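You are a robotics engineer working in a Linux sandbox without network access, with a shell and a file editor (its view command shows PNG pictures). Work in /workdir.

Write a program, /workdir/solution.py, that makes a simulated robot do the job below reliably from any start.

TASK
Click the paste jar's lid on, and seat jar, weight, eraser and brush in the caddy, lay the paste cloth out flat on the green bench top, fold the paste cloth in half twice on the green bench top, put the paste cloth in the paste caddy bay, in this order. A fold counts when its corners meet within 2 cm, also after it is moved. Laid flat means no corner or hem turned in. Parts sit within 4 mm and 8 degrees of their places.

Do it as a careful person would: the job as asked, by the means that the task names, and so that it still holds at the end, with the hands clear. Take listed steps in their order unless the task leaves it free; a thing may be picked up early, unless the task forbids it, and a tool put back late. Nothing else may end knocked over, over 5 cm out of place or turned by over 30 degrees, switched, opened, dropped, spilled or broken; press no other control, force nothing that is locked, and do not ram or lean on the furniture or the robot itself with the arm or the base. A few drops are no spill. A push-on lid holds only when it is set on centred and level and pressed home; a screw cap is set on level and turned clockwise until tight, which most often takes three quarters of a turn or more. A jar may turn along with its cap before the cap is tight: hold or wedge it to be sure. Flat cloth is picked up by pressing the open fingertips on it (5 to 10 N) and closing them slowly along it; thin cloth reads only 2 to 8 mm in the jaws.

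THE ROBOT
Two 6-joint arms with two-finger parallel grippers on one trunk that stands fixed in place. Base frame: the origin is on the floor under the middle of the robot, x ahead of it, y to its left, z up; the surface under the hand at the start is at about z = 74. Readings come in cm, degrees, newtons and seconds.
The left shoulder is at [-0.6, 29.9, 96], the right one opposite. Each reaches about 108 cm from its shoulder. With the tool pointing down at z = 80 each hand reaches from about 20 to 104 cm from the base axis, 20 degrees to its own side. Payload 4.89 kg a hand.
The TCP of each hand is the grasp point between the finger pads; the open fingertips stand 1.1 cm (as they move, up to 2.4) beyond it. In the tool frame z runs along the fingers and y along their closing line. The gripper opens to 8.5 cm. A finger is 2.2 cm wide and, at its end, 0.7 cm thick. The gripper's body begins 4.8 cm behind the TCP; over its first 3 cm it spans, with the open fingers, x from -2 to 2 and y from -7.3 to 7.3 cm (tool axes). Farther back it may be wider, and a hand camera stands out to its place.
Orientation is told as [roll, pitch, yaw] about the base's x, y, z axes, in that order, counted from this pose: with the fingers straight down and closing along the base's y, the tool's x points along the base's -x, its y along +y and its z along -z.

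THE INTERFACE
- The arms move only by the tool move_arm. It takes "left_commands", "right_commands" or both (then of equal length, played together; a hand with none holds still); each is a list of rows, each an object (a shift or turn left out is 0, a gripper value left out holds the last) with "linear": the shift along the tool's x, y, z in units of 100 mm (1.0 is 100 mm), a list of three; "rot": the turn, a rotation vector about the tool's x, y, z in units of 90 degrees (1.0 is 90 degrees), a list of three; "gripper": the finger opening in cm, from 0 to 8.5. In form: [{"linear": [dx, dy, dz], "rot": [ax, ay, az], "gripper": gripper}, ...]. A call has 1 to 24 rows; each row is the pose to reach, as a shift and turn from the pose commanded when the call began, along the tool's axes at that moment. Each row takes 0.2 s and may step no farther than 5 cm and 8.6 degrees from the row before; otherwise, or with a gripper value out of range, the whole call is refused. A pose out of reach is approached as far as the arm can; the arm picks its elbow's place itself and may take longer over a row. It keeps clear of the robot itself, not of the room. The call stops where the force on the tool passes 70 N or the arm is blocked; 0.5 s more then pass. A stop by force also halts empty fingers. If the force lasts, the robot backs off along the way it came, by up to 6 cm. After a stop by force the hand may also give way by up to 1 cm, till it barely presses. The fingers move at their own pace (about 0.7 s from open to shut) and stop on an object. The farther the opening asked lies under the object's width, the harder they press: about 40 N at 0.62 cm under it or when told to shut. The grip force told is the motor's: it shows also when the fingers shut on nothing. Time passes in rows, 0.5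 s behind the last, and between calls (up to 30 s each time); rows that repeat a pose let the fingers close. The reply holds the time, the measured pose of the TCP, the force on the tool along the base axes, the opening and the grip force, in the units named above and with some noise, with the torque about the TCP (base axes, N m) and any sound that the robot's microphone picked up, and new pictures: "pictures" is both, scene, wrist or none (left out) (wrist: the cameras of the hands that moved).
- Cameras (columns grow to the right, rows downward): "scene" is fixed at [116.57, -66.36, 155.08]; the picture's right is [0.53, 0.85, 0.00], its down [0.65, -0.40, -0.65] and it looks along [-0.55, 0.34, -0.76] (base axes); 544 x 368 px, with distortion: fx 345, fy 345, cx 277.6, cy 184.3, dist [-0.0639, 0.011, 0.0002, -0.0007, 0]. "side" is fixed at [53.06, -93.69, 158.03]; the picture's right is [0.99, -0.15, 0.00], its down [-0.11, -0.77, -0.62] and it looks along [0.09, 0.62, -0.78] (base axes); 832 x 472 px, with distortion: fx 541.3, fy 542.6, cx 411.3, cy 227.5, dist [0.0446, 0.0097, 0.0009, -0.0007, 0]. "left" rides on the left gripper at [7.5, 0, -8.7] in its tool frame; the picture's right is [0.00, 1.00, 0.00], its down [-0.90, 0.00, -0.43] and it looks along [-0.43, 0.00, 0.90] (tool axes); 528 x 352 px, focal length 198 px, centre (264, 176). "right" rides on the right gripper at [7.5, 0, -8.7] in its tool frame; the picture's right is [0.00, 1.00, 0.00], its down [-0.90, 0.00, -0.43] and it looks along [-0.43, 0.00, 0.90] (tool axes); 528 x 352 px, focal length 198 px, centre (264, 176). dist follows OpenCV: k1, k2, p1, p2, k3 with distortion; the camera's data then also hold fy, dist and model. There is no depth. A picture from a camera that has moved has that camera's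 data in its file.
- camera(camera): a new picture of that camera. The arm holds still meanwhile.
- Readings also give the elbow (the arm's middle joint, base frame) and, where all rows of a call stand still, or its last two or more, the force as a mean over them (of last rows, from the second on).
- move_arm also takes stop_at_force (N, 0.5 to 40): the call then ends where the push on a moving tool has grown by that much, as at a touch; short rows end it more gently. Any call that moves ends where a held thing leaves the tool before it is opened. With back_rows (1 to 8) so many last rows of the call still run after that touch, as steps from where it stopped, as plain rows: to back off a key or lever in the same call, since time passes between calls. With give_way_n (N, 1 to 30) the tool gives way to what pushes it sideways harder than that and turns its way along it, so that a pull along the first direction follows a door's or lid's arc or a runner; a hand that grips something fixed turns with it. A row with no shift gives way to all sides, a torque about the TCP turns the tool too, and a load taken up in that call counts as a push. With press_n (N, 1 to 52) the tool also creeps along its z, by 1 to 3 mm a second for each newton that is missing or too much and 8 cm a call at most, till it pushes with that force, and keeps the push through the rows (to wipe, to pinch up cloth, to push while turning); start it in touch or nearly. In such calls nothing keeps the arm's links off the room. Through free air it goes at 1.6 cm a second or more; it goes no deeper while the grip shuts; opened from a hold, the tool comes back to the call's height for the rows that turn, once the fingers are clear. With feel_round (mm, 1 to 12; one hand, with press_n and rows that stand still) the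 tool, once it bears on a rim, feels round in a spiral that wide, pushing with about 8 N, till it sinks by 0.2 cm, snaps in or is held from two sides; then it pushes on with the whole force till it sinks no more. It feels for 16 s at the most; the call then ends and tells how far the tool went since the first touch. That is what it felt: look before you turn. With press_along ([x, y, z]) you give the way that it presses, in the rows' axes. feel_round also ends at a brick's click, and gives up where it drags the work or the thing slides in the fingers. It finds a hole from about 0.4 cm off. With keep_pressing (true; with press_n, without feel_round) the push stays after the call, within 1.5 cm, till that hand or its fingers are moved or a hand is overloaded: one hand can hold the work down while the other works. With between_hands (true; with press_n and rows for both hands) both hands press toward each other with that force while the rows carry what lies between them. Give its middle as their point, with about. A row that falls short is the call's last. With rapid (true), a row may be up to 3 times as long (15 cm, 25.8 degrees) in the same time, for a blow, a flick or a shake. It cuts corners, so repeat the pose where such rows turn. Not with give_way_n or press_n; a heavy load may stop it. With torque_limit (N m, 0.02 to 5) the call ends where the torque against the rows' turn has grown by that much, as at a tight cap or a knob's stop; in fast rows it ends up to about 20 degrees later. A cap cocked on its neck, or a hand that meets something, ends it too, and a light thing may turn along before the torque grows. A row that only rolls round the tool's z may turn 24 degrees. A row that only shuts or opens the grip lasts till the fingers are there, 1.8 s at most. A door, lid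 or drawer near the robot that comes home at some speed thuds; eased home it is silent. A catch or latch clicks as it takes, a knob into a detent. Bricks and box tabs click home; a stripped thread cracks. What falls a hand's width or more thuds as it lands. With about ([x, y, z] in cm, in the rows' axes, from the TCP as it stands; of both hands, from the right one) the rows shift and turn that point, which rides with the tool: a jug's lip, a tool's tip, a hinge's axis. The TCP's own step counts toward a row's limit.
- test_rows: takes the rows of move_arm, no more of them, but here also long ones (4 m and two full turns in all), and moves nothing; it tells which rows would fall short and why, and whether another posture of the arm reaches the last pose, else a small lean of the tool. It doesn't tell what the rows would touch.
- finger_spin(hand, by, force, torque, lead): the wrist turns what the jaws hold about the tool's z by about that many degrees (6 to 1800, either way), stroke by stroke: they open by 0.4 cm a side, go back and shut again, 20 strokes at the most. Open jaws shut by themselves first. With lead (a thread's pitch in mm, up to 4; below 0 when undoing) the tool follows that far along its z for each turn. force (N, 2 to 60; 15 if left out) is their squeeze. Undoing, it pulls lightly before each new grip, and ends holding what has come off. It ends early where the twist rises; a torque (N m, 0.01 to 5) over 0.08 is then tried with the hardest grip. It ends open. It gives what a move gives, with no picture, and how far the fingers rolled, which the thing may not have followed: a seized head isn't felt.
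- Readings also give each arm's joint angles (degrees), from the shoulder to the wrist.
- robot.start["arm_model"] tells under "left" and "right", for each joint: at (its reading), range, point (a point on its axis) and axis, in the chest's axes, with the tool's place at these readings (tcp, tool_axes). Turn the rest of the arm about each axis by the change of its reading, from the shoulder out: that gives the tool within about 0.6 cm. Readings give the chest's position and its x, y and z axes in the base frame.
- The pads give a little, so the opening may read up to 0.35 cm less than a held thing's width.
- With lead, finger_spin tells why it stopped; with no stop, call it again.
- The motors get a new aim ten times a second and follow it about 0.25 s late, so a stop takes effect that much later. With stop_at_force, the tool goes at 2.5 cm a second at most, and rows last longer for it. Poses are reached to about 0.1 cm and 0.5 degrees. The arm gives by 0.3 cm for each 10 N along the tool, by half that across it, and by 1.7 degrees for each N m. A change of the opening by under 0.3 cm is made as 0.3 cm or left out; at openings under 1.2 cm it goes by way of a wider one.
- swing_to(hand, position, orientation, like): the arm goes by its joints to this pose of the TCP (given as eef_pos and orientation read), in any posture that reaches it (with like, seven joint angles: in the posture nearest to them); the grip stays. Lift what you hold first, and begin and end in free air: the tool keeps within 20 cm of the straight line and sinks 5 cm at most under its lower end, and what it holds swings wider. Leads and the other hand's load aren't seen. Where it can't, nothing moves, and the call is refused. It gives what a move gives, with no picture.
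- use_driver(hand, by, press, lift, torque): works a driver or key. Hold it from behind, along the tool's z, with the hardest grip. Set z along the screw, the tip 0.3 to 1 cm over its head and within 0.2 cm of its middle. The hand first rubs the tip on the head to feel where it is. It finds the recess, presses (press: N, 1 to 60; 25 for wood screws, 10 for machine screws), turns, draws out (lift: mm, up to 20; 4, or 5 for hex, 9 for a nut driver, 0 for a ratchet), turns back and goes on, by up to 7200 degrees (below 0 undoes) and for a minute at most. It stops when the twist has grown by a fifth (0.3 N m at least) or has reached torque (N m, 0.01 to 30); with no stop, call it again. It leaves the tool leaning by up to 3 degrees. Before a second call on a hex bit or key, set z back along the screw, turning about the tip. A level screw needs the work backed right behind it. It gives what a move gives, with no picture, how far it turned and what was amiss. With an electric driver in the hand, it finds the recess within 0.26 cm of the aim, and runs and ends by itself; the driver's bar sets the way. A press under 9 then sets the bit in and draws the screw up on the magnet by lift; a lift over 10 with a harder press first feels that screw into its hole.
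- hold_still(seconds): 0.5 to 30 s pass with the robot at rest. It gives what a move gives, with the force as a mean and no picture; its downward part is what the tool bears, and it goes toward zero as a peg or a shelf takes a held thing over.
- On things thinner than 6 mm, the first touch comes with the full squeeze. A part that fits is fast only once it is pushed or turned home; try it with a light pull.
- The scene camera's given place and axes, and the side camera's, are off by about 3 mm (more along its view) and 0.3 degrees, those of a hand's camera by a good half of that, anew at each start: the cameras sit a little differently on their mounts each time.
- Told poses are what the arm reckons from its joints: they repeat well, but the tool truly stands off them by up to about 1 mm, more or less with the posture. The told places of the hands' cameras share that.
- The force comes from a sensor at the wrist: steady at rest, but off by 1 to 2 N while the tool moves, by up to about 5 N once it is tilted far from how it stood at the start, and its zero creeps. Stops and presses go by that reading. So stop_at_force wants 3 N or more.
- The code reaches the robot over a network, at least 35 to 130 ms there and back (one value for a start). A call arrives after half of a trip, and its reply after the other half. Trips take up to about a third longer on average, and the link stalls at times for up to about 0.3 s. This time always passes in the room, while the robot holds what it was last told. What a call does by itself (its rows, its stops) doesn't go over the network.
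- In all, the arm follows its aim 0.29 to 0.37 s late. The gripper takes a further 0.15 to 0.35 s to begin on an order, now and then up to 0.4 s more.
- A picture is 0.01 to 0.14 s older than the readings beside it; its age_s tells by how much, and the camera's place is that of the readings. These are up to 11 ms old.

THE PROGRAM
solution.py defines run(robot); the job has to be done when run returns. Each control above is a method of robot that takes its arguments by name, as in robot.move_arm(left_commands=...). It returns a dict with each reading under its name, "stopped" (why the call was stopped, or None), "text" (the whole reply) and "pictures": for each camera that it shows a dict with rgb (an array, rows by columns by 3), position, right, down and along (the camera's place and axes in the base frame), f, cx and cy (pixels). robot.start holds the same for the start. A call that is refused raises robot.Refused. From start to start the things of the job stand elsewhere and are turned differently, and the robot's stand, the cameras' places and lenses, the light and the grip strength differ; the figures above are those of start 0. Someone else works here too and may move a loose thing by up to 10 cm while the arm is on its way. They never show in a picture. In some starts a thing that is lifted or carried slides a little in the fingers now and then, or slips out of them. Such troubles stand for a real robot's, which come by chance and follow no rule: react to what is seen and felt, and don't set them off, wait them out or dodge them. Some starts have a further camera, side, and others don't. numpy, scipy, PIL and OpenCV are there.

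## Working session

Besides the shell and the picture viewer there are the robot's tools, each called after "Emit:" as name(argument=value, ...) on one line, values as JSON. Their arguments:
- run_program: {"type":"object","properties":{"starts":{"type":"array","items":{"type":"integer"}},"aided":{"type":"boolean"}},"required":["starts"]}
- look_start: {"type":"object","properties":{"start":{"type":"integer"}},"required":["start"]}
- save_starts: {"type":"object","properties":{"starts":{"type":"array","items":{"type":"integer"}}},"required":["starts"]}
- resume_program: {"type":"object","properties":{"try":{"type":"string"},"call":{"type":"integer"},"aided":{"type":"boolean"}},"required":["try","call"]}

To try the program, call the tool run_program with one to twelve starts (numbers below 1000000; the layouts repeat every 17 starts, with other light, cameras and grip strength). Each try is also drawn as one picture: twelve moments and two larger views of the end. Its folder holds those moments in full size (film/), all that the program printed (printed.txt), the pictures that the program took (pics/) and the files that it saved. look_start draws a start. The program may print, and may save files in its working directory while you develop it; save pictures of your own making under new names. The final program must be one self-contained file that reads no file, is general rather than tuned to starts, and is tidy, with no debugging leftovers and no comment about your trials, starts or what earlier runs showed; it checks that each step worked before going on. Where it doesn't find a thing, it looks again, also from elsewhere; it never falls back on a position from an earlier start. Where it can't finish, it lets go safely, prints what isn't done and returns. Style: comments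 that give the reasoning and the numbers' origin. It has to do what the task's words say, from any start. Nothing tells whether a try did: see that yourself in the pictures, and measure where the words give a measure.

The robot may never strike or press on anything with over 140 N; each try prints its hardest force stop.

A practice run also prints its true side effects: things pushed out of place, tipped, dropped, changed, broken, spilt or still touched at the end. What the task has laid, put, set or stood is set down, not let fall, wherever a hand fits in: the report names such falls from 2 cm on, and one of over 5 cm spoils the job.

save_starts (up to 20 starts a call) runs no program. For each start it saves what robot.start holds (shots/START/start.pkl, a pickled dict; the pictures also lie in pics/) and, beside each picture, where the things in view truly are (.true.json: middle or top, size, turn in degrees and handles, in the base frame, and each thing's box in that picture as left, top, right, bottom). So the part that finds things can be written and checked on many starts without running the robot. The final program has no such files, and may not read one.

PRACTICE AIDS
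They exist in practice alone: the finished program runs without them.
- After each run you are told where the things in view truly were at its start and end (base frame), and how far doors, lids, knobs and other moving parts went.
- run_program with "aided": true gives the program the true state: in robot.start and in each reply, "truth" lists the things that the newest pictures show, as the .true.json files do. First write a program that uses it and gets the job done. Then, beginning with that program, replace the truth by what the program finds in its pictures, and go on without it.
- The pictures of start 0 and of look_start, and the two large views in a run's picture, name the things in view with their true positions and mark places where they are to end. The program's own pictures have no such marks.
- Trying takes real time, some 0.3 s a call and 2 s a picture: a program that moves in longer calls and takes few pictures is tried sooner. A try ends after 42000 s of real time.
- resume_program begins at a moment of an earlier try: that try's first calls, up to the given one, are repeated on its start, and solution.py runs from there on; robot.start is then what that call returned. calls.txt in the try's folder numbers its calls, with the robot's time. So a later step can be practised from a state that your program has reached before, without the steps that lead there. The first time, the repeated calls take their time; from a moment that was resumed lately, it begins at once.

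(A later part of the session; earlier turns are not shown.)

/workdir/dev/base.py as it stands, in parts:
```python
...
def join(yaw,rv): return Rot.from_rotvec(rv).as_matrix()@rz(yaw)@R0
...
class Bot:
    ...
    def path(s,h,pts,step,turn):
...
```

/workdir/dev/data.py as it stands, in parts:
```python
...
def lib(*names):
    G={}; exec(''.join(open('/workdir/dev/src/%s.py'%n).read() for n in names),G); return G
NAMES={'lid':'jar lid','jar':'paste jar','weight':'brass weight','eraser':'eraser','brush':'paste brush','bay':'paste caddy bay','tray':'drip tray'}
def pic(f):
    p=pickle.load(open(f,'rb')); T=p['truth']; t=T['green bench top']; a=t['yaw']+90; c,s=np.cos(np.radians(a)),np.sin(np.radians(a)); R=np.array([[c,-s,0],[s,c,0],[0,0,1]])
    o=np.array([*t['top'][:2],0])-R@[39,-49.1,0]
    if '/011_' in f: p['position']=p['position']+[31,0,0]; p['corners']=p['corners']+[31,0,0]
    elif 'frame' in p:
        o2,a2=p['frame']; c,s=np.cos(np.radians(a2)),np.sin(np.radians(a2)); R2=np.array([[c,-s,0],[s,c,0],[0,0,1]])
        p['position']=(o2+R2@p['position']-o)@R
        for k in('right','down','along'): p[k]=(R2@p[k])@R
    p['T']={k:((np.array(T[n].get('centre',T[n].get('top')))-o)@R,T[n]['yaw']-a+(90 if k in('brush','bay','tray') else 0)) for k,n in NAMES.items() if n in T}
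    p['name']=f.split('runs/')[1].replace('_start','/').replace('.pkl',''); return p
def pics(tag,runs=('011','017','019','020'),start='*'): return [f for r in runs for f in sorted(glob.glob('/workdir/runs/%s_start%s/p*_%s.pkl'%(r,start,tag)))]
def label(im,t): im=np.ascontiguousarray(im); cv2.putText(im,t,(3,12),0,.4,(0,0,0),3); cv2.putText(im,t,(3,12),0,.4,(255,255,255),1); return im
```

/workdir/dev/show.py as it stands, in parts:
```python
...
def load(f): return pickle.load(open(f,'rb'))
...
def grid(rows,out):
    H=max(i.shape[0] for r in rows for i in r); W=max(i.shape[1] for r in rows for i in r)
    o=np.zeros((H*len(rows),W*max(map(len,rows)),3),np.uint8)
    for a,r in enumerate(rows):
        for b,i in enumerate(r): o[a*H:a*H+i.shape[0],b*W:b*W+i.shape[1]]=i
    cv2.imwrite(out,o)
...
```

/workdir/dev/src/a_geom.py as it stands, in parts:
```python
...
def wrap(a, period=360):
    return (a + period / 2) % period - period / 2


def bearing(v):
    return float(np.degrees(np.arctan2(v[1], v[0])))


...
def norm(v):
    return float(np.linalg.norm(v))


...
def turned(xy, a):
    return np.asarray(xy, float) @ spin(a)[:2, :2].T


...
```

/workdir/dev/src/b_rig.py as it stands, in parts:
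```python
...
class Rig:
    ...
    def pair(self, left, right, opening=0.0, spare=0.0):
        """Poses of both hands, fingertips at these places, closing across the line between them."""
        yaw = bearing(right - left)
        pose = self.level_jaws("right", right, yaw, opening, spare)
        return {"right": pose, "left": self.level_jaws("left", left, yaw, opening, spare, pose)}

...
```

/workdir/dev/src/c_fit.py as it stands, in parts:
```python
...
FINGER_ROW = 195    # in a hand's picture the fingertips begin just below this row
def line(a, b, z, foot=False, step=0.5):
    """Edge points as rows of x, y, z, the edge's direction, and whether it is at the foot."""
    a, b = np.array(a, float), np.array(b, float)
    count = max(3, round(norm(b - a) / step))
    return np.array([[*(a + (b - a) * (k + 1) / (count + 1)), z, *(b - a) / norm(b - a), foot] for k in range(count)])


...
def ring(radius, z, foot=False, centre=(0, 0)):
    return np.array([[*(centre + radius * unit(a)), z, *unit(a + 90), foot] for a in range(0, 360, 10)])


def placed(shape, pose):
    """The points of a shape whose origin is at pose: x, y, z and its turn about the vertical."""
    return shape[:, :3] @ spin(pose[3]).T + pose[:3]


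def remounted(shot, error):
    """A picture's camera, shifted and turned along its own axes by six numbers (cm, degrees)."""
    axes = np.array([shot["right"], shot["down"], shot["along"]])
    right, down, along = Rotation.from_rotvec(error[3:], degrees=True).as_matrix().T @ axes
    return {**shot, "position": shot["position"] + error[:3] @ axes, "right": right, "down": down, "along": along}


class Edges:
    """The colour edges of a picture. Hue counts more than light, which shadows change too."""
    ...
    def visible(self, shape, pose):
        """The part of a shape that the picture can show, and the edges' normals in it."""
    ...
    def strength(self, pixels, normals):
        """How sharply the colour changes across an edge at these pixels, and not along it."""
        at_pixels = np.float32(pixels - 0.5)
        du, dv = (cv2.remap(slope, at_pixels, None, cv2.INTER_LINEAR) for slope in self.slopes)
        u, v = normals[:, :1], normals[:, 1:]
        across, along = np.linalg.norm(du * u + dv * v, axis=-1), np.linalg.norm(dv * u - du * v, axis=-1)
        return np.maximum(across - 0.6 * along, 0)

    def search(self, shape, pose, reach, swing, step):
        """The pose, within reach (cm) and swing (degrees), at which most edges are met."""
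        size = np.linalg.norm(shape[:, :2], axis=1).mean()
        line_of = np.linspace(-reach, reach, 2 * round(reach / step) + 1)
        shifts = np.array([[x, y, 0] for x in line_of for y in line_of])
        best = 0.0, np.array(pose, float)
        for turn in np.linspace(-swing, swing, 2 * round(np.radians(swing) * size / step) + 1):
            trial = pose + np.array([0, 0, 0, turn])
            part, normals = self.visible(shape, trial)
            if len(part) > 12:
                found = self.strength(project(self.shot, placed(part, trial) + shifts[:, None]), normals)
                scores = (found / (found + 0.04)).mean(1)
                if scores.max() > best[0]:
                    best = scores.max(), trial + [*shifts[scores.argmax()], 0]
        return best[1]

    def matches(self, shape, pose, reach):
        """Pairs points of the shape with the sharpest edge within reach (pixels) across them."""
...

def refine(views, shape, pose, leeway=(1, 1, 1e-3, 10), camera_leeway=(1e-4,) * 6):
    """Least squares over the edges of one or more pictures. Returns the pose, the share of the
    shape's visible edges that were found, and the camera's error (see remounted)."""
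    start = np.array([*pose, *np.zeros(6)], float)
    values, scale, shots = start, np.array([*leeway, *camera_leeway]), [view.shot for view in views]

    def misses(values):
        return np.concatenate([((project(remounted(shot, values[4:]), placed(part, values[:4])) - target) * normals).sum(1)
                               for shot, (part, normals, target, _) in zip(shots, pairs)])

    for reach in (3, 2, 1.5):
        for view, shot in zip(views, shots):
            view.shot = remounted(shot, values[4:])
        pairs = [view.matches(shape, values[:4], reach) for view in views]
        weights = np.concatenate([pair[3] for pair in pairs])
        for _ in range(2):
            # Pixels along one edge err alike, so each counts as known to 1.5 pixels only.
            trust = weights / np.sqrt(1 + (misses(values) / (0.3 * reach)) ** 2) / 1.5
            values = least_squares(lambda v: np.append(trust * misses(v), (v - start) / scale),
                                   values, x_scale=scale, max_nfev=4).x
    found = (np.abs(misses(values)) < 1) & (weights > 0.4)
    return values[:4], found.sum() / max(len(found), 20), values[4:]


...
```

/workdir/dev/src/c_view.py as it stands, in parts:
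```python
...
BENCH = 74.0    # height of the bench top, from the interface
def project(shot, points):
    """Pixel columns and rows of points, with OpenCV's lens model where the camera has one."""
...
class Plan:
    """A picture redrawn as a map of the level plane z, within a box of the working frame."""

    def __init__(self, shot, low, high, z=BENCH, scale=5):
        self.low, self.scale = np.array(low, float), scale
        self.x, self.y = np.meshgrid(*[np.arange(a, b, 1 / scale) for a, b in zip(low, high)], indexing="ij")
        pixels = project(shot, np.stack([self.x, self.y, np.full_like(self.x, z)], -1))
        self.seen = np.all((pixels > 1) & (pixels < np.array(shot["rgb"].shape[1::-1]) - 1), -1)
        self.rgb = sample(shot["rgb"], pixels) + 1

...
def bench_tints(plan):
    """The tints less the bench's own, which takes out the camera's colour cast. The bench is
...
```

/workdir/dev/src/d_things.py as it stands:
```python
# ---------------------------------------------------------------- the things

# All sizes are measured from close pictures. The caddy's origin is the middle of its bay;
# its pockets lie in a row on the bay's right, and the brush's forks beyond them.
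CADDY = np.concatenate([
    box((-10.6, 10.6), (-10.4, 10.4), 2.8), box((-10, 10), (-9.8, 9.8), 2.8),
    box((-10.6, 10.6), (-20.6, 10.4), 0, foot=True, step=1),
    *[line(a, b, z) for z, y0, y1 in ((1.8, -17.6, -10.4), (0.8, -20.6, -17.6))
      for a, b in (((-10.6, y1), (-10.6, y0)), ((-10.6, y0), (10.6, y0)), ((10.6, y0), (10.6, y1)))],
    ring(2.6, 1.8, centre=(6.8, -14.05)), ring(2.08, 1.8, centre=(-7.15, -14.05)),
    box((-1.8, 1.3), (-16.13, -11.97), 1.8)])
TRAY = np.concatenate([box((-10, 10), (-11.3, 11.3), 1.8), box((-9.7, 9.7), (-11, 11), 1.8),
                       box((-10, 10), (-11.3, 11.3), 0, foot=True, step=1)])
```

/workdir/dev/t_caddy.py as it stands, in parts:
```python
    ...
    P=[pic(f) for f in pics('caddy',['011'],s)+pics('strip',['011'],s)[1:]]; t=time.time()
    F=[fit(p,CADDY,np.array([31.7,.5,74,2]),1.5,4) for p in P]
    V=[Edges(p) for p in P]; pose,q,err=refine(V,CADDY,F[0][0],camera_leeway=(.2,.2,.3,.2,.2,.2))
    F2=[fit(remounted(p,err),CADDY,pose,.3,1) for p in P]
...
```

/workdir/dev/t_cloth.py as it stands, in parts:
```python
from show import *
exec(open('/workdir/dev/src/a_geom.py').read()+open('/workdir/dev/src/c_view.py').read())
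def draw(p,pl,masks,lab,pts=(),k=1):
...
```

```bash
cd /workdir && sed -i 's/((1.8, -17.6, -10.4)/((2.0, -17.6, -10.4)/; s/ring(2.6, 1.8/ring(2.6, 2.0/; s/ring(2.08, 1.8/ring(2.08, 2.0/; s/(-16.13, -11.97), 1.8)/(-16.13, -11.97), 2.0)/' dev/src/d_things.py && sed -i 's/z==1.8/z==2/g' dev/t_caddy.py && sed -i 's/found + 0.04/found + 0.07/' dev/src/c_fit.py && python dev/t_caddy.py -v
```

```text
0 [-0.06, 0.08, -0.16, 0.79, -0.05, 0.13, -0.08, 0.05, 0.12, -0.05, 0.09, 0.04, 0.24]
1 [-0.37, 0.02, 0.14, 0.41, 0.02, -0.03, 0.1, -0.15, -0.03, -0.21, 0.39, 0.13, 0.59]
2 [-0.04, 0.03, -0.13, 0.87, -0.06, 0.01, 0.31, -0.03, 0.07, 0.01, 0.05, 0.04, 0.3]
3 [0.21, -0.08, -0.17, 0.63, -0.08, 0.06, -0.03, -0.11, -0.15, -0.16, 0.22, 0.02, 0.37]
4 [0.06, 0.03, -0.27, 0.78, -0.05, 0.01, -0.2, 0.08, 0.13, 0.12, 0.03, 0.02, 0.22]
5 [0.02, 0.04, -0.16, 0.75, -0.06, 0.13, -0.06, 0.02, 0.03, -0.1, 0.05, 0.05, 0.16]
8 [0.06, 0.04, 0.09, 0.65, -0.02, -0.08, 0.07, 0.14, -0.04, -0.02, 0.11, 0.41, 0.39]
9 [-0.09, 0.06, -0.01, 0.77, -0.1, 0.13, -0.02, 0.06, 0.22, 0.12, 0.04, 0.03, 0.02]
10 [0.03, -0.02, -0.26, 0.76, -0.03, 0.03, -0.22, 0.0, 0.16, 0.06, 0.03, 0.02, 0.15]
11 [0.01, 0.04, -0.14, 0.84, -0.05, 0.08, 0.05, 0.06, 0.12, 0.19, 0.03, 0.03, 0.07]
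12 [-0.02, 0.0, -0.06, 0.75, 0.09, 0.27, 0.02, 0.02, 0.02, 0.04, 0.09, 0.14, 0.18]
13 [0.09, 0.04, -0.24, 0.79, -0.18, -0.01, -0.1, 0.16, -0.04, 0.25, 0.04, 0.07, 0.25]
mean [-0.01  0.02 -0.11  0.73 -0.05  0.06 -0.01  0.03  0.05  0.02  0.1   0.08
  0.25]
std  [0.13 0.04 0.12 0.12 0.06 0.09 0.14 0.09 0.1  0.13 0.1  0.11 0.15]
2.8 y -10.4 f0.9 0.027 (0.08) | 2.8 x 10.6 f0.7 0.029 (0.06) | 2.8 y 10.4 f0.9 -0.011 (0.04) | 2.8 x -10.6 f0.9 0.016 (0.05) | 2.8 y -9.8 f0.8 0.029 (0.10) | 2.8 x 10.0 f0.9 0.012 (0.04) | 2.8 y 9.8 f1.0 0.005 (0.03) | 2.8 x -10.0 f0.6 0.010 (0.05) | 2.0 x -10.6 f0.9 0.014 (0.03) | 2.0 y -17.6 f1.0 -0.106 (0.09) | 0.8 x -10.6 f1.0 -0.001 (0.06) | 0.8 y -20.6 f0.9 0.128 (0.09) | jar 90 f0.9 0.062 (0.09) | jar 180 f0.8 -0.020 (0.09) | wt 0 f1.0 -0.030 (0.06) | wt 90 f1.0 0.038 (0.08) | wt 180 f1.0 0.005 (0.07) | wt 270 f0.9 -0.082 (0.09) | 2.0 y -16.13 f1.0 -0.075 (0.09) | 2.0 x 1.3 f1.0 0.008 (0.04) | 2.0 y -11.97 f1.0 0.098 (0.08) | 2.0 x -1.8 f1.0 0.053 (0.05) | 2.0 x 10.6 f1.0 0.056 (0.07) | 0.8 x 10.6 f1.0 0.037 (0.06) | jar 270 f1.0 -0.082 (0.09) | jar 0 f1.0 -0.004 (0.09) | 0.0 x -10.6 f0.9 -0.090 (0.06) | 
```

```bash
cd /workdir && sed -i 's/-17.6/-17.5/g; s/-20.6/-20.7/g; s/-14.05/-13.97/g; s/(-16.13, -11.97)/(-16.05, -11.89)/; s/(-1.8, 1.3)/(-1.84, 1.3)/; s/-7.15/-7.16/' dev/src/d_things.py && cat >> dev/data.py <<'E'
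def overlay(G,p,shape,pose,size=(500,400),z=2.5,rows=195,text=''):
    i=cv2.resize(p['rgb'][:,:,::-1],None,fx=z,fy=z,interpolation=cv2.INTER_CUBIC); U=G['project'](p,G['placed'](G['Edges'](p,rows=rows).visible(shape,pose)[0],pose))*z
    for u in U: cv2.circle(i,tuple((u-.5).round().astype(int).tolist()),0 if z<2 else 1,(255,0,0) if len(shape)>200 else (0,0,0),-1)
    lo=np.clip((U.min(0)+U.max(0))/2-np.array(size)/2,0,np.array(i.shape[1::-1])-size).astype(int) if len(U) else (0,0); return label(i[lo[1]:lo[1]+size[1],lo[0]:lo[0]+size[0]],p.get('name','')+' '+text)
E
python - <<'E'
import sys,time; sys.path.insert(0,'dev')
from data import *
G=lib('a_geom','c_view','c_fit','d_things'); globals().update(G); im=[]
for s in (1,3,8):
    for f in pics('caddy',['011'],s):
        p=pic(f); a,q=fit(p,CADDY,np.array([31.7,.5,74,2]),1.5,4); b,q2,_=refine([Edges(p)],CADDY,np.array([31,0,74,0.]))
        print(s,a.round(2),round(q,2),b.round(2),round(q2,2))
        if s==1: im.append(overlay(G,p,CADDY,a,(500,450),2))
grid([im],'dev/m1.png')
E
```

```text
1 [ 3.062e+01  5.000e-02  7.400e+01 -7.000e-02] 0.67 [ 3.104e+01  5.000e-02  7.400e+01 -1.500e-01] 0.65
1 [30.86 -0.16 74.   -0.12] 0.65 [30.86 -0.15 74.   -0.11] 0.64
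1 [ 3.109e+01 -2.000e-02  7.400e+01 -1.300e-01] 0.68 [ 3.109e+01 -3.000e-02  7.400e+01 -1.600e-01] 0.68
3 [ 3.139e+01  4.000e-02  7.400e+01 -3.500e-01] 0.93 [ 3.138e+01  4.000e-02  7.400e+01 -3.500e-01] 0.92
3 [30.98  0.09 74.   -0.14] 0.85 [30.98  0.09 74.   -0.14] 0.85
3 [ 3.087e+01 -7.000e-02  7.400e+01 -1.100e-01] 0.89 [ 3.087e+01 -7.000e-02  7.400e+01 -1.100e-01] 0.89
8 [3.106e+01 4.000e-02 7.400e+01 6.500e-01] 0.66 [3.104e+01 5.000e-02 7.400e+01 7.500e-01] 0.65
8 [31.05  0.14 74.    0.22] 0.9 [31.05  0.14 74.    0.21] 0.89
8 [31.02  0.1  74.    0.13] 0.81 [31.02  0.1  74.    0.13] 0.82
```

View /workdir/dev/m1.png

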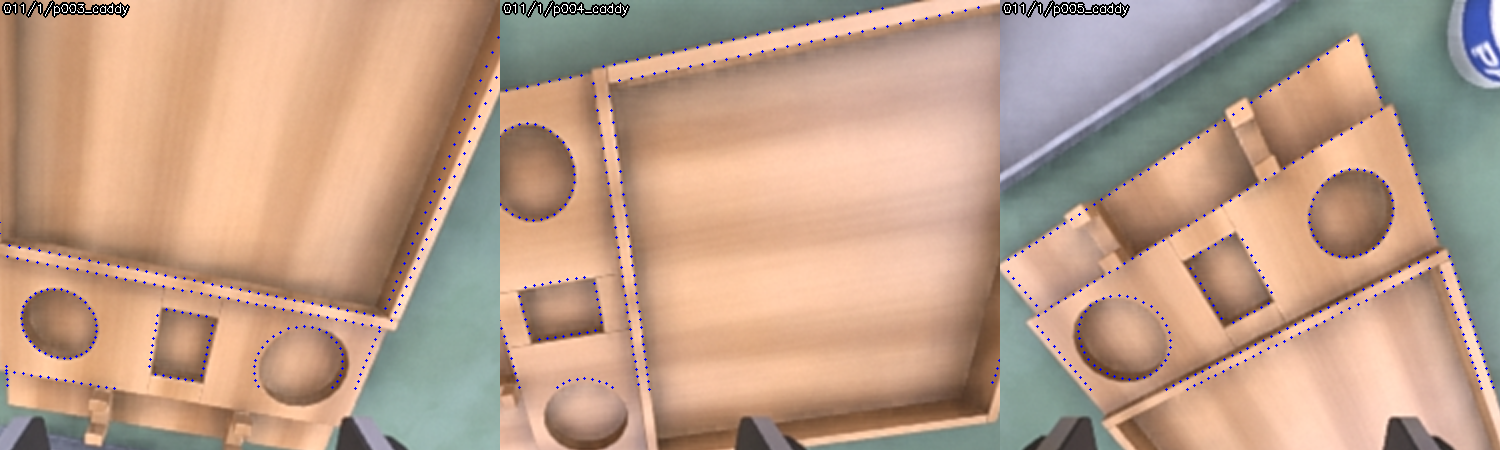

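```bash
cd /workdir && python - <<'E'
p='dev/src/c_fit.py'; s=open(p).read()
a=s.index("def refine(")
s=s[:a]+'''def adjust(pairs, shots, pose, leeway, width):
    """Robust least squares over paired edge points. The unknowns are the pose and the camera's
    error (see remounted), each held to its first value within its leeway."""
    start = values = np.array([*pose, *np.zeros(6)])
    weights = np.concatenate([pair[3] for pair in pairs])

    def misses(v):
        return np.concatenate([((project(remounted(shot, v[4:]), placed(part, v[:4])) - target) * normals).sum(1)
                               for shot, (part, normals, target, _) in zip(shots, pairs)])

    for width in (3 * width, width):
        # Pixels along one edge err alike, so each counts as known to 1.5 pixels only.
        trust = weights / np.hypot(1, misses(values) / width) / 1.5
        values = least_squares(lambda v: np.append(trust * misses(v), (v - start) / leeway),
                               values, x_scale=leeway, max_nfev=4).x
    found = (np.abs(misses(values)) < 1) & (weights > 0.4)
    return values[:4], found.sum() / max(len(found), 20), values[4:]


def fit(shot, shape, pose, reach, swing=0, rise=0, rows=FINGER_ROW):
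    """The pose of a shape near a guess, and the share of its edges that bear it out. It may lie
    within reach (cm) aside, swing (degrees) turned and rise (cm) higher or lower. The search
    steps by three pixels on a blurred picture, then by one."""
    pixel = norm(shot["position"] - pose[:3]) / shot["f"]
    size = np.linalg.norm(shape[:, :2], axis=1).mean()
    coarse, sharp, fits = Edges(shot, 2.2, rows), Edges(shot, 0.9, rows), []
    for lift in np.linspace(-rise, rise, 2 * round(rise / 0.4) + 1):
        found = coarse.search(shape, pose + np.array([0, 0, lift, 0]), reach, swing, 3 * pixel)
        found = sharp.search(shape, found, 5 * pixel, min(swing, np.degrees(3 * pixel / size)), pixel)
        leeway = np.array([1, 1, rise, swing, *np.zeros(6)]) + 1e-4
        for width in (3, 2, 1.5):
            found, share, _ = adjust([sharp.matches(shape, found, width)], [shot], found, leeway, 0.3 * width)
        fits.append((found, share))
    return max(fits, key=lambda found: found[1])


def calibrate(shots, shape, pose):
    """A hand camera's error, from pictures of one shape taken with the wrist rolled differently.
    The leeways are the interface's figures for how differently a camera sits."""
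    poses = [fit(shot, shape, pose, 1.5, 3, 0.8)[0] for shot in shots]
    error = np.zeros(6)
    for width in (2, 2, 1.5):
        pairs = [Edges(remounted(shot, error)).matches(shape, seen, width) for shot, seen in zip(shots, poses)]
        pose, share, error = adjust(pairs, shots, pose, np.array([2, 2, 1e-4, 5, 0.2, 0.2, 0.4, 0.2, 0.2, 0.2]), 0.6)
        poses = [pose] * len(shots)
    return pose, share, error
'''
open(p,'w').write(s)
p='dev/t_caddy.py'; s=open(p).read()
s=s.replace("    F=[fit(p,CADDY,np.array([31.7,.5,74,2]),1.5,4) for p in P]\n","")
s=s.replace("V=[Edges(p) for p in P]; pose,q,err=refine(V,CADDY,F[0][0],camera_leeway=(.2,.2,.3,.2,.2,.2))","pose,q,err=calibrate(P[:3],CADDY,np.array([31.5,.4,74,1])); V=[Edges(remounted(p,err)) for p in P]")
s=s.replace("-14.05","-13.97").replace("y+14.05","y+13.97").replace(".tolist())\n    np.save",".tolist(),round(time.time()-t,1))\n    np.save")
open(p,'w').write(s)
E
python dev/t_caddy.py -v
```

```text
0 [-0.02, 0.02, -0.2, 0.95, -0.07, 0.12, -0.04, 0.02, 0.13, 0.07, 0.08, 0.02, 0.16] 1.7
1 [0.06, 0.09, -0.16, 0.96, 0.15, -0.07, 0.35, -0.05, 0.16, 0.07, 0.06, 0.11, 0.17] 1.7
2 [-0.02, 0.0, -0.16, 0.97, -0.05, 0.05, 0.33, 0.03, 0.03, 0.03, 0.03, 0.02, 0.17] 1.8
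3 [0.17, -0.12, -0.32, 0.84, -0.19, 0.11, 0.03, 0.02, -0.07, -0.0, 0.15, 0.09, 0.26] 1.6
4 [0.03, 0.06, -0.17, 0.95, -0.04, 0.01, -0.22, 0.1, 0.12, 0.06, 0.02, 0.07, 0.12] 1.4
5 [0.05, -0.02, -0.2, 0.9, -0.05, 0.14, -0.04, 0.04, -0.03, -0.0, 0.05, 0.03, 0.13] 1.5
8 [0.05, 0.01, 0.14, 0.93, -0.04, -0.1, 0.09, 0.14, -0.01, -0.0, 0.08, 0.4, 0.12] 1.7
9 [-0.07, 0.02, 0.03, 0.96, -0.09, 0.16, -0.04, 0.05, 0.15, 0.08, 0.07, 0.04, 0.1] 1.6
10 [0.01, -0.01, -0.24, 0.88, -0.02, -0.0, -0.25, -0.04, 0.13, 0.07, 0.02, 0.06, 0.1] 1.6
11 [-0.03, 0.05, -0.03, 0.97, -0.05, 0.05, 0.01, -0.02, 0.12, 0.07, 0.08, 0.04, 0.09] 1.6
12 [0.01, -0.05, 0.03, 0.97, 0.07, 0.29, 0.06, -0.02, 0.06, 0.02, 0.04, 0.06, 0.14] 1.8
13 [0.03, 0.06, 0.02, 0.97, -0.2, 0.0, -0.13, 0.17, 0.01, 0.04, 0.1, 0.05, 0.14] 1.8
mean [ 0.02  0.01 -0.1   0.94 -0.05  0.06  0.01  0.04  0.07  0.04  0.07  0.08
  0.14]
std  [0.06 0.05 0.13 0.04 0.09 0.1  0.18 0.07 0.07 0.03 0.04 0.1  0.04]
2.8 y -10.4 f0.9 0.032 (0.04) | 2.8 x 10.6 f0.8 0.033 (0.03) | 2.8 y 10.4 f1.0 -0.019 (0.02) | 2.8 x -10.6 f1.0 0.009 (0.04) | 2.8 y -9.8 f0.8 0.028 (0.07) | 2.8 x 10.0 f1.0 0.013 (0.02) | 2.8 y 9.8 f1.0 -0.005 (0.02) | 2.8 x -10.0 f0.6 0.003 (0.03) | 2.0 x -10.6 f1.0 0.018 (0.03) | 2.0 y -17.5 f1.0 -0.031 (0.05) | 0.8 x -10.6 f1.0 0.006 (0.05) | 0.8 y -20.7 f0.9 -0.001 (0.04) | jar 90 f0.9 0.003 (0.05) | jar 180 f0.9 -0.011 (0.05) | wt 0 f1.0 -0.022 (0.04) | wt 90 f1.0 -0.009 (0.04) | wt 180 f1.0 0.002 (0.05) | wt 270 f0.9 -0.027 (0.05) | 2.0 y -16.05 f1.0 -0.006 (0.04) | 2.0 x 1.3 f1.0 0.006 (0.04) | 2.0 y -11.89 f1.0 0.034 (0.03) | 2.0 x -1.84 f1.0 0.018 (0.04) | 2.0 x 10.6 f1.0 0.062 (0.05) | 0.8 x 10.6 f1.0 0.043 (0.03) | jar 270 f1.0 -0.036 (0.05) | jar 0 f1.0 0.011 (0.05) | 0.0 x -10.6 f1.0 -0.109 (0.10) | 
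```

```bash
cd /workdir
python - <<'E'
import sys,time; sys.path.insert(0,'dev')
from data import *
G=lib('a_geom','c_view','c_fit','d_things'); globals().update(G); np.set_printoptions(legacy='1.25')
S=(0,1,2,3,4,5,8,9,10,11,12,13)
def get(tag,n):
    o=[]
    for s in S:
        for f in pics(tag,['011'],s)+(pics(tag,['019'],s) if tag!='caddy' else []):
            p=remounted(pic(f),np.load('/tmp/err_%d.npy'%s)); p['E']=Edges(p,rows=230); o.append(p)
    return o
def scan(Ps,n,h0,rs,zs,foot=False):
    M=np.zeros((len(rs),len(zs)))
    for p in Ps:
        c=p['T'][n][0]; pose=np.array([c[0],c[1],c[2]-h0,0])
        for i,r in enumerate(rs):
            for j,z in enumerate(zs):
                part,nn=p['E'].visible(ring(r,z,foot),pose)
                if len(part)>5: f=p['E'].strength(project(p,placed(part,pose))[None],nn); M[i,j]+=(f/(f+.07)).mean()/len(Ps)
    pk=np.argwhere((M==ndimage.maximum_filter(M,5))&(M>.25)); print(n,foot,[(round(rs[i],2),round(zs[j],2),round(M[i,j],2)) for i,j in pk])
A=np.arange
scan(get('over_weight',0),'weight',2.15,A(.7,2.3,.05),A(-.2,4.8,.2)); scan(get('over_weight',0),'weight',2.15,A(1.7,2.3,.05),A(-.4,1,.2),True)
scan(get('over_lid',0),'lid',.6,A(2.3,2.9,.05),A(0,1.8,.1)); scan(get('strip',0),'jar',2.4,A(2,2.9,.05),A(3.6,5.6,.1)); scan(get('over_jar',0),'jar',2.4,A(2.2,2.9,.05),A(4.6,6,.1));scan(get('over_jar',0),'jar',2.4,A(2.2,2.9,.05),A(-.4,.6,.1),True)
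E
```

```text
weight False [(0.95, 4.4, 0.53), (1.1, 4.2, 0.54), (2.0, 2.2, 0.7)]
weight True [(1.9, 0.2, 0.64)]
lid False [(2.7, 0.9, 0.74)]
jar False [(2.35, 4.8, 0.41), (2.6, 3.9, 0.51)]
jar False [(2.65, 5.3, 0.61)]
jar True [(2.3, 0.5, 0.57)]
```

```bash
cd /workdir && cat >> dev/src/d_things.py <<'E'


@dataclass
class Part:
    name: str
    shape: np.ndarray       # its edges, turned as it lies in the caddy, the origin at its foot
    height: float
    colour: Callable        # of its top, from the tints relative to the bench
    width: float = 0        # between the jaws
    tips: float = 0         # height of the fingertips over its foot, clear of the pocket's rim
    seat: tuple = ()        # where its foot belongs in the caddy
    depth: float = 1.2      # of that seat below its rim
    turns: tuple = ()       # the turns at which it looks the same; none if it is round


def is_blue(red, blue, light):
    return (blue > 0.3) & (red < 0.25)


LID = Part("lid", np.concatenate([ring(2.6, 1.15), ring(2.6, 0, foot=True)]), 1.2, is_blue, 5.2, 0.2)
OPEN_JAR = Part("jar", np.concatenate([ring(2.4, 4.8), ring(2.5, 0.1, foot=True)]), 4.8,
                lambda red, blue, light: (abs(red - 0.24) < 0.15) & (abs(blue - 0.1) < 0.2) & (light > -0.2))
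JAR = Part("jar", np.concatenate([ring(2.6, 5.25), ring(2.5, 0.1, foot=True)]), 5.3, is_blue,
           5.2, 3.1, (6.8, -13.97, 0.8))
WEIGHT = Part("weight", np.concatenate([ring(2, 2.3), ring(1.05, 4.3)[::2], ring(2, 0.05, foot=True)]), 4.3,
              lambda red, blue, light: (blue < -0.3) & (red > 0.2), 4.0, 1.4, (-7.16, -13.97, 0.8))
ERASER = Part("eraser", np.concatenate([box((-1.5, 1.5), (-2, 2), z, z < 1, 0.3) for z in (2.75, 0.05)]), 2.8,
              lambda red, blue, light: (red > 0.1) & (blue > -0.03) & (light > -0.4),
              4.0, 1.5, (-0.27, -13.97, 0.8), turns=(0, 180))
# The red handle reaches from -8.5 to 3 cm; ferrule and bristles point toward the jar.
BRUSH = Part("brush", np.concatenate([*[line((-8.5, y), (3, y), 0.65) for y in (-0.7, 0.7)],
                                      *[line((x, -0.6), (x, 0.6), 0.8, step=0.15) for x in (-8.5, 3, 5.5, 8.5)]]),
             1.3, lambda red, blue, light: (red > 0.62) & (blue > -0.1), 1.5, 0.2, (0, -19.1, 2.2), 1.1, (0,))


def find(shot, part, level=BENCH):
    """The pose of a part that stands at this level anywhere in a hand's picture, or None. Patches
    of its colour are tried one by one, and its edges have to bear the patch out."""
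    plan = Plan(shot, (-2, -62), (44, 19), level + part.height - 0.3, 4, FINGER_ROW)
    if plan.seen.sum() < 100:
        return None
    patch = part.colour(*bench_tints(plan)) & plan.seen
    labels, count = ndimage.label(ndimage.binary_erosion(patch, iterations=1 if part is BRUSH else 2))
    guesses = []
    for label in range(1, count + 1):
        spot = np.stack([plan.x, plan.y], -1)[labels == label]
        if not 1 < len(spot) / plan.scale ** 2 < 45:
            continue
        if part is BRUSH:
            way = np.linalg.eigh(np.cov(spot.T))[1][:, 1]
            guesses += [[*(spot.mean(0) + 2.75 * way), level, bearing(way)] for way in (way, -way)]
        else:
            guesses.append([*spot.mean(0), level, 0])
    swing = 90 if part is ERASER else 3 if part is BRUSH else 0
    fits = [fit(shot, part.shape, np.array(guess), 2, swing) for guess in guesses]
    pose, share = max(fits, key=lambda found: found[1], default=(None, 0))
    if share: part.share=sorted(round(f[1],2) for f in fits)[-3:]  #D
    return pose if share > 0.55 else None
E
python - <<'E'
p='/workdir/dev/src/a_geom.py'; s=open(p).read()
s="from dataclasses import dataclass\nfrom typing import Callable\n\n"+s; open(p,'w').write(s)
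p='/workdir/dev/src/c_view.py'; s=open(p).read()
s=s.replace("z=BENCH, scale=5):","z=BENCH, scale=5, rows=1000):").replace('''np.all((pixels > 1) & (pixels < np.array(shot["rgb"].shape[1::-1]) - 1), -1)''','''np.all((pixels > 1) & (pixels < [shot["rgb"].shape[1] - 1, min(rows, len(shot["rgb"]) - 1)]), -1)''')
open(p,'w').write(s)
p='/workdir/dev/data.py'; s=open(p).read()
s=s.replace("G={}; exec","G={'__name__':'__main__'}; exec").replace("(90 if k in('brush','bay','tray') else 0)","90"); open(p,'w').write(s)
E
cat > dev/t_parts.py <<'E'
import sys,time; sys.path.insert(0,'dev')
from data import *
G=lib('a_geom','c_view','c_fit','d_things'); globals().update(G); np.set_printoptions(legacy='1.25',suppress=True)
S=(0,1,2,3,4,5,8,9,10,11,12,13); PT={'lid':LID,'jar':OPEN_JAR,'weight':WEIGHT,'eraser':ERASER,'brush':BRUSH}; HZ={'lid':.6,'jar':2.4,'weight':2.15,'eraser':1.4,'brush':.65}
def get(tag,runs=('011',)): return [remounted(pic(f),np.load('/tmp/err_%d.npy'%s)) for s in S for f in pics(tag,runs,s)]
def err(p,n,pose,own=False):
    c,a=p['T'][n]; d=pose[:3]-c+[0,0,HZ[n]]
    if own: d[:2]=turned(d[:2],-bearing(p['along']))
    return [*d,wrap(pose[3]-a,180 if n=='eraser' else 360) if n in('eraser','brush') else 0]
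if __name__=='__main__':
  for tag in ('strip','over','held'):
    for n,part in PT.items():
        if tag!='strip' and n=='jar': part=JAR
        R=[];Q=[];miss=[];t=time.time(); Ps=get(tag if tag=='strip' else tag+'_'+n)
        for p in Ps:
            c,a=p['T'][n]; u=project(p,c)
            if tag=='held':
                if c[2]<78.5: continue
                pose,q=fit(p,part.shape,np.array([c[0]+.2,c[1]-.1,c[2]-HZ[n]+.1,a]),.8,4 if part.turns else 0,.5,340); part.share=[q]
            else: part.share=[0]; pose=find(p,part)
            if pose is None:
                if 25<u[0]<503 and 20<u[1]<180: miss.append((p['name'][4:],u.round().tolist(),part.share))
                continue
            e=err(p,n,pose,True)
            if norm(e[:2])>.6 or abs(e[3])>5: miss.append((p['name'][4:],'WRONG',np.round(e,1).tolist(),part.share))
            else: R.append(e); Q.append([part.share[-1],part.share[-2] if len(part.share)>1 else 0])
        print(tag,n,len(R),'mean',np.mean(R,0).round(2),'sd',np.std(R,0).round(2),'q',round(np.min(Q,0)[0],2),np.max(Q,0)[1],miss,round((time.time()-t)/len(Ps),2))
E
python dev/t_parts.py
```

```text
strip lid 22 mean [0.01 0.   0.   0.  ] sd [0.1 0.1 0.  0. ] q 0.73 0.68 [] 0.06
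strip jar 10 mean [-0.08 -0.04  0.    0.  ] sd [0.11 0.13 0.   0.  ] q 0.56 0.53 [('0/p002_strip', 'WRONG', [4.3, -37.4, -0.0, 0.0], [0.4, 0.51, 0.64]), ('1/p001_strip', [345.0, 122.0], [0.21, 0.28, 0.49]), ('1/p002_strip', [155.0, 128.0], [0.17, 0.45]), ('2/p001_strip', [428.0, 79.0], [0.25, 0.37, 0.42]), ('11/p001_strip', [481.0, 102.0], [0.19, 0.3, 0.49]), ('12/p002_strip', 'WRONG', [30.3, -11.6, -0.0, 0.0], [0.25, 0.32, 0.77])] 0.19
strip weight 12 mean [-0.03  0.    0.05  0.  ] sd [0.18 0.1  0.   0.  ] q 0.56 0.49 [('3/p001_strip', [186.0, 144.0], [0.52]), ('4/p001_strip', [264.0, 96.0], [0.39, 0.4, 0.54]), ('10/p001_strip', [330.0, 132.0], [0.32, 0.5]), ('10/p002_strip', [140.0, 103.0], [0.43, 0.44, 0.46]), ('11/p002_strip', [61.0, 93.0], [0.4, 0.49])] 0.14
strip eraser 16 mean [ 0.01 -0.02  0.    0.03] sd [0.06 0.12 0.   0.49] q 0.67 0.57 [('4/p002_strip', 'WRONG', [18.1, -6.7, 0.0, 8.1], [0.42, 0.68, 0.72]), ('10/p002_strip', 'WRONG', [28.7, 7.2, 0.0, 58.1], [0.43, 0.55, 0.78])] 0.27
strip brush 10 mean [0.08 0.04 0.05 0.  ] sd [0.15 0.21 0.   0.26] q 0.79 0.79 [('0/p001_strip', 'WRONG', [0.8, 5.9, 0.1, 179.7], [0.79, 0.79]), ('0/p002_strip', 'WRONG', [2.7, 4.9, 0.1, 179.6], [0.77, 0.79]), ('1/p001_strip', 'WRONG', [0.8, 3.4, 0.1, -178.8], [0.22, 0.61, 0.74]), ('4/p002_strip', 'WRONG', [-4.5, -3.4, 0.1, 179.9], [0.81, 0.94]), ('5/p001_strip', 'WRONG', [-5.5, -0.3, 0.1, -179.7], [0.17, 0.86, 0.89]), ('8/p001_strip', 'WRONG', [4.8, 3.2, 0.1, -179.7], [0.65, 0.72]), ('9/p002_strip', 'WRONG', [-4.0, -4.1, 0.1, 179.8], [0.99, 1.0]), ('10/p001_strip', [399.0, 49.0], [0]), ('10/p002_strip', 'WRONG', [-3.1, -4.8, 0.1, 179.3], [0.83, 0.97]), ('11/p001_strip', 'WRONG', [-0.8, 5.7, 0.1, 179.9], [0.78, 0.79]), ('12/p001_strip', 'WRONG', [0.7, -4.9, 0.1, 178.3], [0.0, 0.96])]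 0.1
over lid 12 mean [ 0.03 -0.04  0.    0.  ] sd [0.07 0.07 0.   0.  ] q 0.68 0.51 [] 0.07
over jar 8 mean [ 0.04 -0.04  0.    0.  ] sd [0.06 0.06 0.   0.  ] q 0.62 0.0 [('1/p009_over_jar', [262.0, 165.0], [0.24]), ('5/p009_over_jar', [266.0, 168.0], [0]), ('9/p009_over_jar', [265.0, 169.0], [0.53]), ('10/p009_over_jar', [263.0, 166.0], [0])] 0.05
over weight 10 mean [-0.08 -0.05  0.05  0.  ] sd [0.1  0.05 0.   0.  ] q 0.61 0.22 [('3/p012_over_weight', [267.0, 167.0], [0.28, 0.52]), ('10/p012_over_weight', [264.0, 167.0], [0.52])] 0.07
over eraser 12 mean [ 0.08 -0.03  0.   -0.2 ] sd [0.06 0.08 0.   0.4 ] q 0.96 0.71 [] 0.18
over brush 5 mean [-0.06  0.03  0.05  0.04] sd [0.09 0.04 0.   0.15] q 0.87 0.77 [('0/p018_over_brush', 'WRONG', [5.6, 0.0, 0.1, 179.4], [0.77, 1.0]), ('1/p018_over_brush', 'WRONG', [5.8, 0.1, 0.1, -179.7], [0.82, 1.0]), ('2/p018_over_brush', 'WRONG', [5.6, 0.0, 0.1, -179.4], [0.83, 1.0]), ('3/p018_over_brush', 'WRONG', [5.5, -0.2, 0.1, 179.5], [0.79, 1.0]), ('8/p018_over_brush', 'WRONG', [3.1, -0.1, 0.1, 179.2], [0.64, 0.87]), ('10/p018_over_brush', [264.0, 161.0], [0]), ('11/p018_over_brush', 'WRONG', [5.6, -0.1, 0.0, 179.9], [0.31, 0.81, 1.0])] 0.13
held lid 9 mean [ 0.02 -0.04  0.02  0.  ] sd [0.06 0.06 0.06 0.  ] q 0.84 0.0 [] 0.06
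held jar 11 mean [-0.08 -0.03 -0.03  0.  ] sd [0.21 0.06 0.16 0.  ] q 0.52 0.0 [('1/p010_held_jar', 'WRONG', [-0.7, 0.0, -0.2, 0.0], [0.5])] 0.09
held weight 12 mean [ 0.21 -0.04 -0.37  0.  ] sd [0.06 0.05 0.05 0.  ] q 0.49 0.0 [] 0.1
held eraser 10 mean [ 0.18 -0.05 -0.2   0.14] sd [0.14 0.14 0.24 0.67] q 0.68 0.0 [('5/p016_held_eraser', 'WRONG', [0.6, -0.1, -0.7, -0.4], [0.7796610169491526])] 0.1
held brush 6 mean [ 0.04 -0.    0.41 -0.38] sd [0.07 0.07 0.06 0.17] q 0.59 0.0 [('4/p019_held_brush', 'WRONG', [0.7, 0.1, -0.2, 0.2], [0.6410256410256411]), ('5/p019_held_brush', 'WRONG', [0.9, -0.0, -0.2, -0.9], [0.7051282051282052]), ('9/p019_held_brush', 'WRONG', [1.1, -0.1, -0.3, -0.0], [0.7307692307692307]), ('10/p019_held_brush', 'WRONG', [0.7, -0.0, -0.3, 0.4], [0.6025641025641025]), ('12/p019_held_brush', 'WRONG', [0.8, -0.2, -0.2, -0.0], [0.717948717948718]), ('13/p019_held_brush', 'WRONG', [0.7, 0.0, -0.1, 0.1], [0.6410256410256411])] 0.13
```

```bash
cd /workdir && python - <<'E'
import sys; sys.path.insert(0,'dev')
from t_parts import *
for n in PT:
    o=[]
    for s in S:
        p=pic(pics('held_'+n,['011'],s)[0]); y=p['right']; z=.9*p['along']-.43*p['down']; z/=norm(z); x=np.cross(y,z); R=np.stack([x,y,z],1); tcp=p['position']-R@[7.5,0,-8.7]
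        c=p['T'][n][0]
        if c[2]>78.5: o.append('%d:%s%s'%(s,((c-tcp)@R).round(1).tolist(),'' if z[2]<-.999 else 'L'))
    print(n,' '.join(o).replace(', ',' '))
E
grep -h '^SET' runs/0{17,19,20}_start*/log.txt | awk '{d[$2]=d[$2]" "$3} END{for(k in d) print k,d[k]}'
```

```text
strip lid 22 mean [0.01 0.   0.   0.  ] sd [0.1 0.1 0.  0. ] q 0.73 0.68 [] 0.06
strip jar 10 mean [-0.08 -0.04  0.    0.  ] sd [0.11 0.13 0.   0.  ] q 0.56 0.53 [('0/p002_strip', 'WRONG', [4.3, -37.4, -0.0, 0.0], [0.4, 0.51, 0.64]), ('1/p001_strip', [345.0, 122.0], [0.21, 0.28, 0.49]), ('1/p002_strip', [155.0, 128.0], [0.17, 0.45]), ('2/p001_strip', [428.0, 79.0], [0.25, 0.37, 0.42]), ('11/p001_strip', [481.0, 102.0], [0.19, 0.3, 0.49]), ('12/p002_strip', 'WRONG', [30.3, -11.6, -0.0, 0.0], [0.25, 0.32, 0.77])] 0.19
strip weight 12 mean [-0.03  0.    0.05  0.  ] sd [0.18 0.1  0.   0.  ] q 0.56 0.49 [('3/p001_strip', [186.0, 144.0], [0.52]), ('4/p001_strip', [264.0, 96.0], [0.39, 0.4, 0.54]), ('10/p001_strip', [330.0, 132.0], [0.32, 0.5]), ('10/p002_strip', [140.0, 103.0], [0.43, 0.44, 0.46]), ('11/p002_strip', [61.0, 93.0], [0.4, 0.49])] 0.14
strip eraser 16 mean [ 0.01 -0.02  0.    0.03] sd [0.06 0.12 0.   0.49] q 0.67 0.57 [('4/p002_strip', 'WRONG', [18.1, -6.7, 0.0, 8.1], [0.42, 0.68, 0.72]), ('10/p002_strip', 'WRONG', [28.7, 7.2, 0.0, 58.1], [0.43, 0.55, 0.78])] 0.28
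strip brush 10 mean [0.08 0.04 0.05 0.  ] sd [0.15 0.21 0.   0.26] q 0.79 0.79 [('0/p001_strip', 'WRONG', [0.8, 5.9, 0.1, 179.7], [0.79, 0.79]), ('0/p002_strip', 'WRONG', [2.7, 4.9, 0.1, 179.6], [0.77, 0.79]), ('1/p001_strip', 'WRONG', [0.8, 3.4, 0.1, -178.8], [0.22, 0.61, 0.74]), ('4/p002_strip', 'WRONG', [-4.5, -3.4, 0.1, 179.9], [0.81, 0.94]), ('5/p001_strip', 'WRONG', [-5.5, -0.3, 0.1, -179.7], [0.17, 0.86, 0.89]), ('8/p001_strip', 'WRONG', [4.8, 3.2, 0.1, -179.7], [0.65, 0.72]), ('9/p002_strip', 'WRONG', [-4.0, -4.1, 0.1, 179.8], [0.99, 1.0]), ('10/p001_strip', [399.0, 49.0], [0]), ('10/p002_strip', 'WRONG', [-3.1, -4.8, 0.1, 179.3], [0.83, 0.97]), ('11/p001_strip', 'WRONG', [-0.8, 5.7, 0.1, 179.9], [0.78, 0.79]), ('12/p001_strip', 'WRONG', [0.7, -4.9, 0.1, 178.3], [0.0, 0.96])] 0.11
over lid 12 mean [ 0.03 -0.04  0.    0.  ] sd [0.07 0.07 0.   0.  ] q 0.68 0.51 [] 0.06
over jar 8 mean [ 0.04 -0.04  0.    0.  ] sd [0.06 0.06 0.   0.  ] q 0.62 0.0 [('1/p009_over_jar', [262.0, 165.0], [0.24]), ('5/p009_over_jar', [266.0, 168.0], [0]), ('9/p009_over_jar', [265.0, 169.0], [0.53]), ('10/p009_over_jar', [263.0, 166.0], [0])] 0.05
over weight 10 mean [-0.08 -0.05  0.05  0.  ] sd [0.1  0.05 0.   0.  ] q 0.61 0.22 [('3/p012_over_weight', [267.0, 167.0], [0.28, 0.52]), ('10/p012_over_weight', [264.0, 167.0], [0.52])] 0.07
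over eraser 12 mean [ 0.08 -0.03  0.   -0.2 ] sd [0.06 0.08 0.   0.4 ] q 0.96 0.71 [] 0.19
over brush 5 mean [-0.06  0.03  0.05  0.04] sd [0.09 0.04 0.   0.15] q 0.87 0.77 [('0/p018_over_brush', 'WRONG', [5.6, 0.0, 0.1, 179.4], [0.77, 1.0]), ('1/p018_over_brush', 'WRONG', [5.8, 0.1, 0.1, -179.7], [0.82, 1.0]), ('2/p018_over_brush', 'WRONG', [5.6, 0.0, 0.1, -179.4], [0.83, 1.0]), ('3/p018_over_brush', 'WRONG', [5.5, -0.2, 0.1, 179.5], [0.79, 1.0]), ('8/p018_over_brush', 'WRONG', [3.1, -0.1, 0.1, 179.2], [0.64, 0.87]), ('10/p018_over_brush', [264.0, 161.0], [0]), ('11/p018_over_brush', 'WRONG', [5.6, -0.1, 0.0, 179.9], [0.31, 0.81, 1.0])] 0.13
held lid 9 mean [ 0.02 -0.04  0.02  0.  ] sd [0.06 0.06 0.06 0.  ] q 0.84 0.0 [] 0.06
held jar 11 mean [-0.08 -0.03 -0.03  0.  ] sd [0.21 0.06 0.16 0.  ] q 0.52 0.0 [('1/p010_held_jar', 'WRONG', [-0.7, 0.0, -0.2, 0.0], [0.5])] 0.09
held weight 12 mean [ 0.21 -0.04 -0.37  0.  ] sd [0.06 0.05 0.05 0.  ] q 0.49 0.0 [] 0.09
held eraser 10 mean [ 0.18 -0.05 -0.2   0.14] sd [0.14 0.14 0.24 0.67] q 0.68 0.0 [('5/p016_held_eraser', 'WRONG', [0.6, -0.1, -0.7, -0.4], [0.7796610169491526])] 0.11
held brush 6 mean [ 0.04 -0.    0.41 -0.38] sd [0.07 0.07 0.06 0.17] q 0.59 0.0 [('4/p019_held_brush', 'WRONG', [0.7, 0.1, -0.2, 0.2], [0.6410256410256411]), ('5/p019_held_brush', 'WRONG', [0.9, -0.0, -0.2, -0.9], [0.7051282051282052]), ('9/p019_held_brush', 'WRONG', [1.1, -0.1, -0.3, -0.0], [0.7307692307692307]), ('10/p019_held_brush', 'WRONG', [0.7, -0.0, -0.3, 0.4], [0.6025641025641025]), ('12/p019_held_brush', 'WRONG', [0.8, -0.2, -0.2, -0.0], [0.717948717948718]), ('13/p019_held_brush', 'WRONG', [0.7, 0.0, -0.1, 0.1], [0.6410256410256411])] 0.16
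lid 0:[-0.2 0.0 1.7] 2:[-0.1 -0.0 1.7] 3:[-0.1 0.1 1.7] 4:[-0.1 -0.0 1.7] 8:[-0.0 0.1 1.7] 9:[-0.1 -0.0 1.6] 11:[-0.2 0.0 1.7] 12:[-0.0 0.0 1.7] 13:[0.0 0.0 1.7]
jar 0:[-0.1 0.0 2.8] 1:[0.0 -0.1 2.9]L 2:[-0.0 0.1 2.9]L 3:[0.1 0.0 2.9]L 4:[0.0 -0.1 2.8] 5:[-0.1 0.1 2.9] 8:[0.1 0.0 2.8] 9:[-0.0 0.0 2.7] 10:[0.1 -0.0 2.9] 11:[0.4 -0.1 3.0]L 12:[-0.1 0.1 2.8] 13:[0.0 0.0 2.8]
weight 0:[-0.1 0.0 1.3] 1:[-0.1 -0.1 1.3] 2:[-0.1 -0.0 1.3] 3:[-0.1 0.1 1.3] 4:[0.1 -0.0 1.3] 5:[-0.1 0.1 1.3] 8:[0.0 0.1 1.3] 9:[-0.0 0.0 1.4] 10:[-0.0 0.0 1.4] 11:[0.0 -0.0 1.4] 12:[-0.0 0.1 1.4] 13:[-0.1 0.0 1.3]
eraser 0:[-0.1 0.0 2.2] 1:[-0.0 -0.1 2.2] 2:[-0.1 -0.0 2.3] 4:[0.1 -0.0 2.2] 5:[-0.1 0.1 2.3] 8:[0.0 0.0 2.2] 9:[-0.0 0.1 2.1] 10:[-0.1 -0.0 2.2] 11:[-0.0 -0.0 2.2] 12:[-0.0 0.1 2.1] 13:[-0.0 0.1 2.3]
brush 0:[-0.1 0.0 1.9] 1:[0.0 -0.1 1.9] 2:[-0.0 -0.0 2.0] 3:[-0.1 0.1 2.0] 4:[0.0 -0.1 1.8] 5:[0.0 0.0 1.9] 8:[0.0 -0.0 1.9] 9:[-0.0 0.1 1.8] 10:[0.0 0.0 1.9] 11:[-0.0 -0.1 1.9] 12:[0.0 0.2 1.8] 13:[0.0 0.0 1.9]
eraser  1.22 1.21 0.04 -0.04 1.23 1.25 -0.04 0.02 1.12 1.23 -0.01 -0.02 1.23 1.24 1.24 1.68 1.25 1.22 0.13 1.17 1.23 -0.62
jar  0.02 0.03 0.03 0.06 0.01 -0.03 -0.02 0.02 1.0 0.0 0.04 0.04 -0.03 1.15 0.01 -0.02 -0.04 -0.05 1.18 0.06 1.13 1.15
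weight  1.12 0.05 0.03 0.02 0.03 0.08 -0.58 -0.04 1.13 1.11 0.01 0.02 1.09 1.26 1.11 1.15 1.25 -0.02 -0.58 1.24 1.19 -0.05
lid  0.3 0.27 0.22 0.31 0.21 0.26 0.24 0.27 0.18 0.27 0.23 0.28 0.23 0.28 0.33 0.25 0.24 0.85 0.65 0.24 0.25 0.14
brush  0.54 -0.05 -0.02 -0.06 0.03 -0.01 0.02 -0.01 0.02 -0.07 -0.02 0.01 0.64 0.7 -0.04 -0.03 -0.01 -0.01 -0.1 0.0 0.79 -0.01
```

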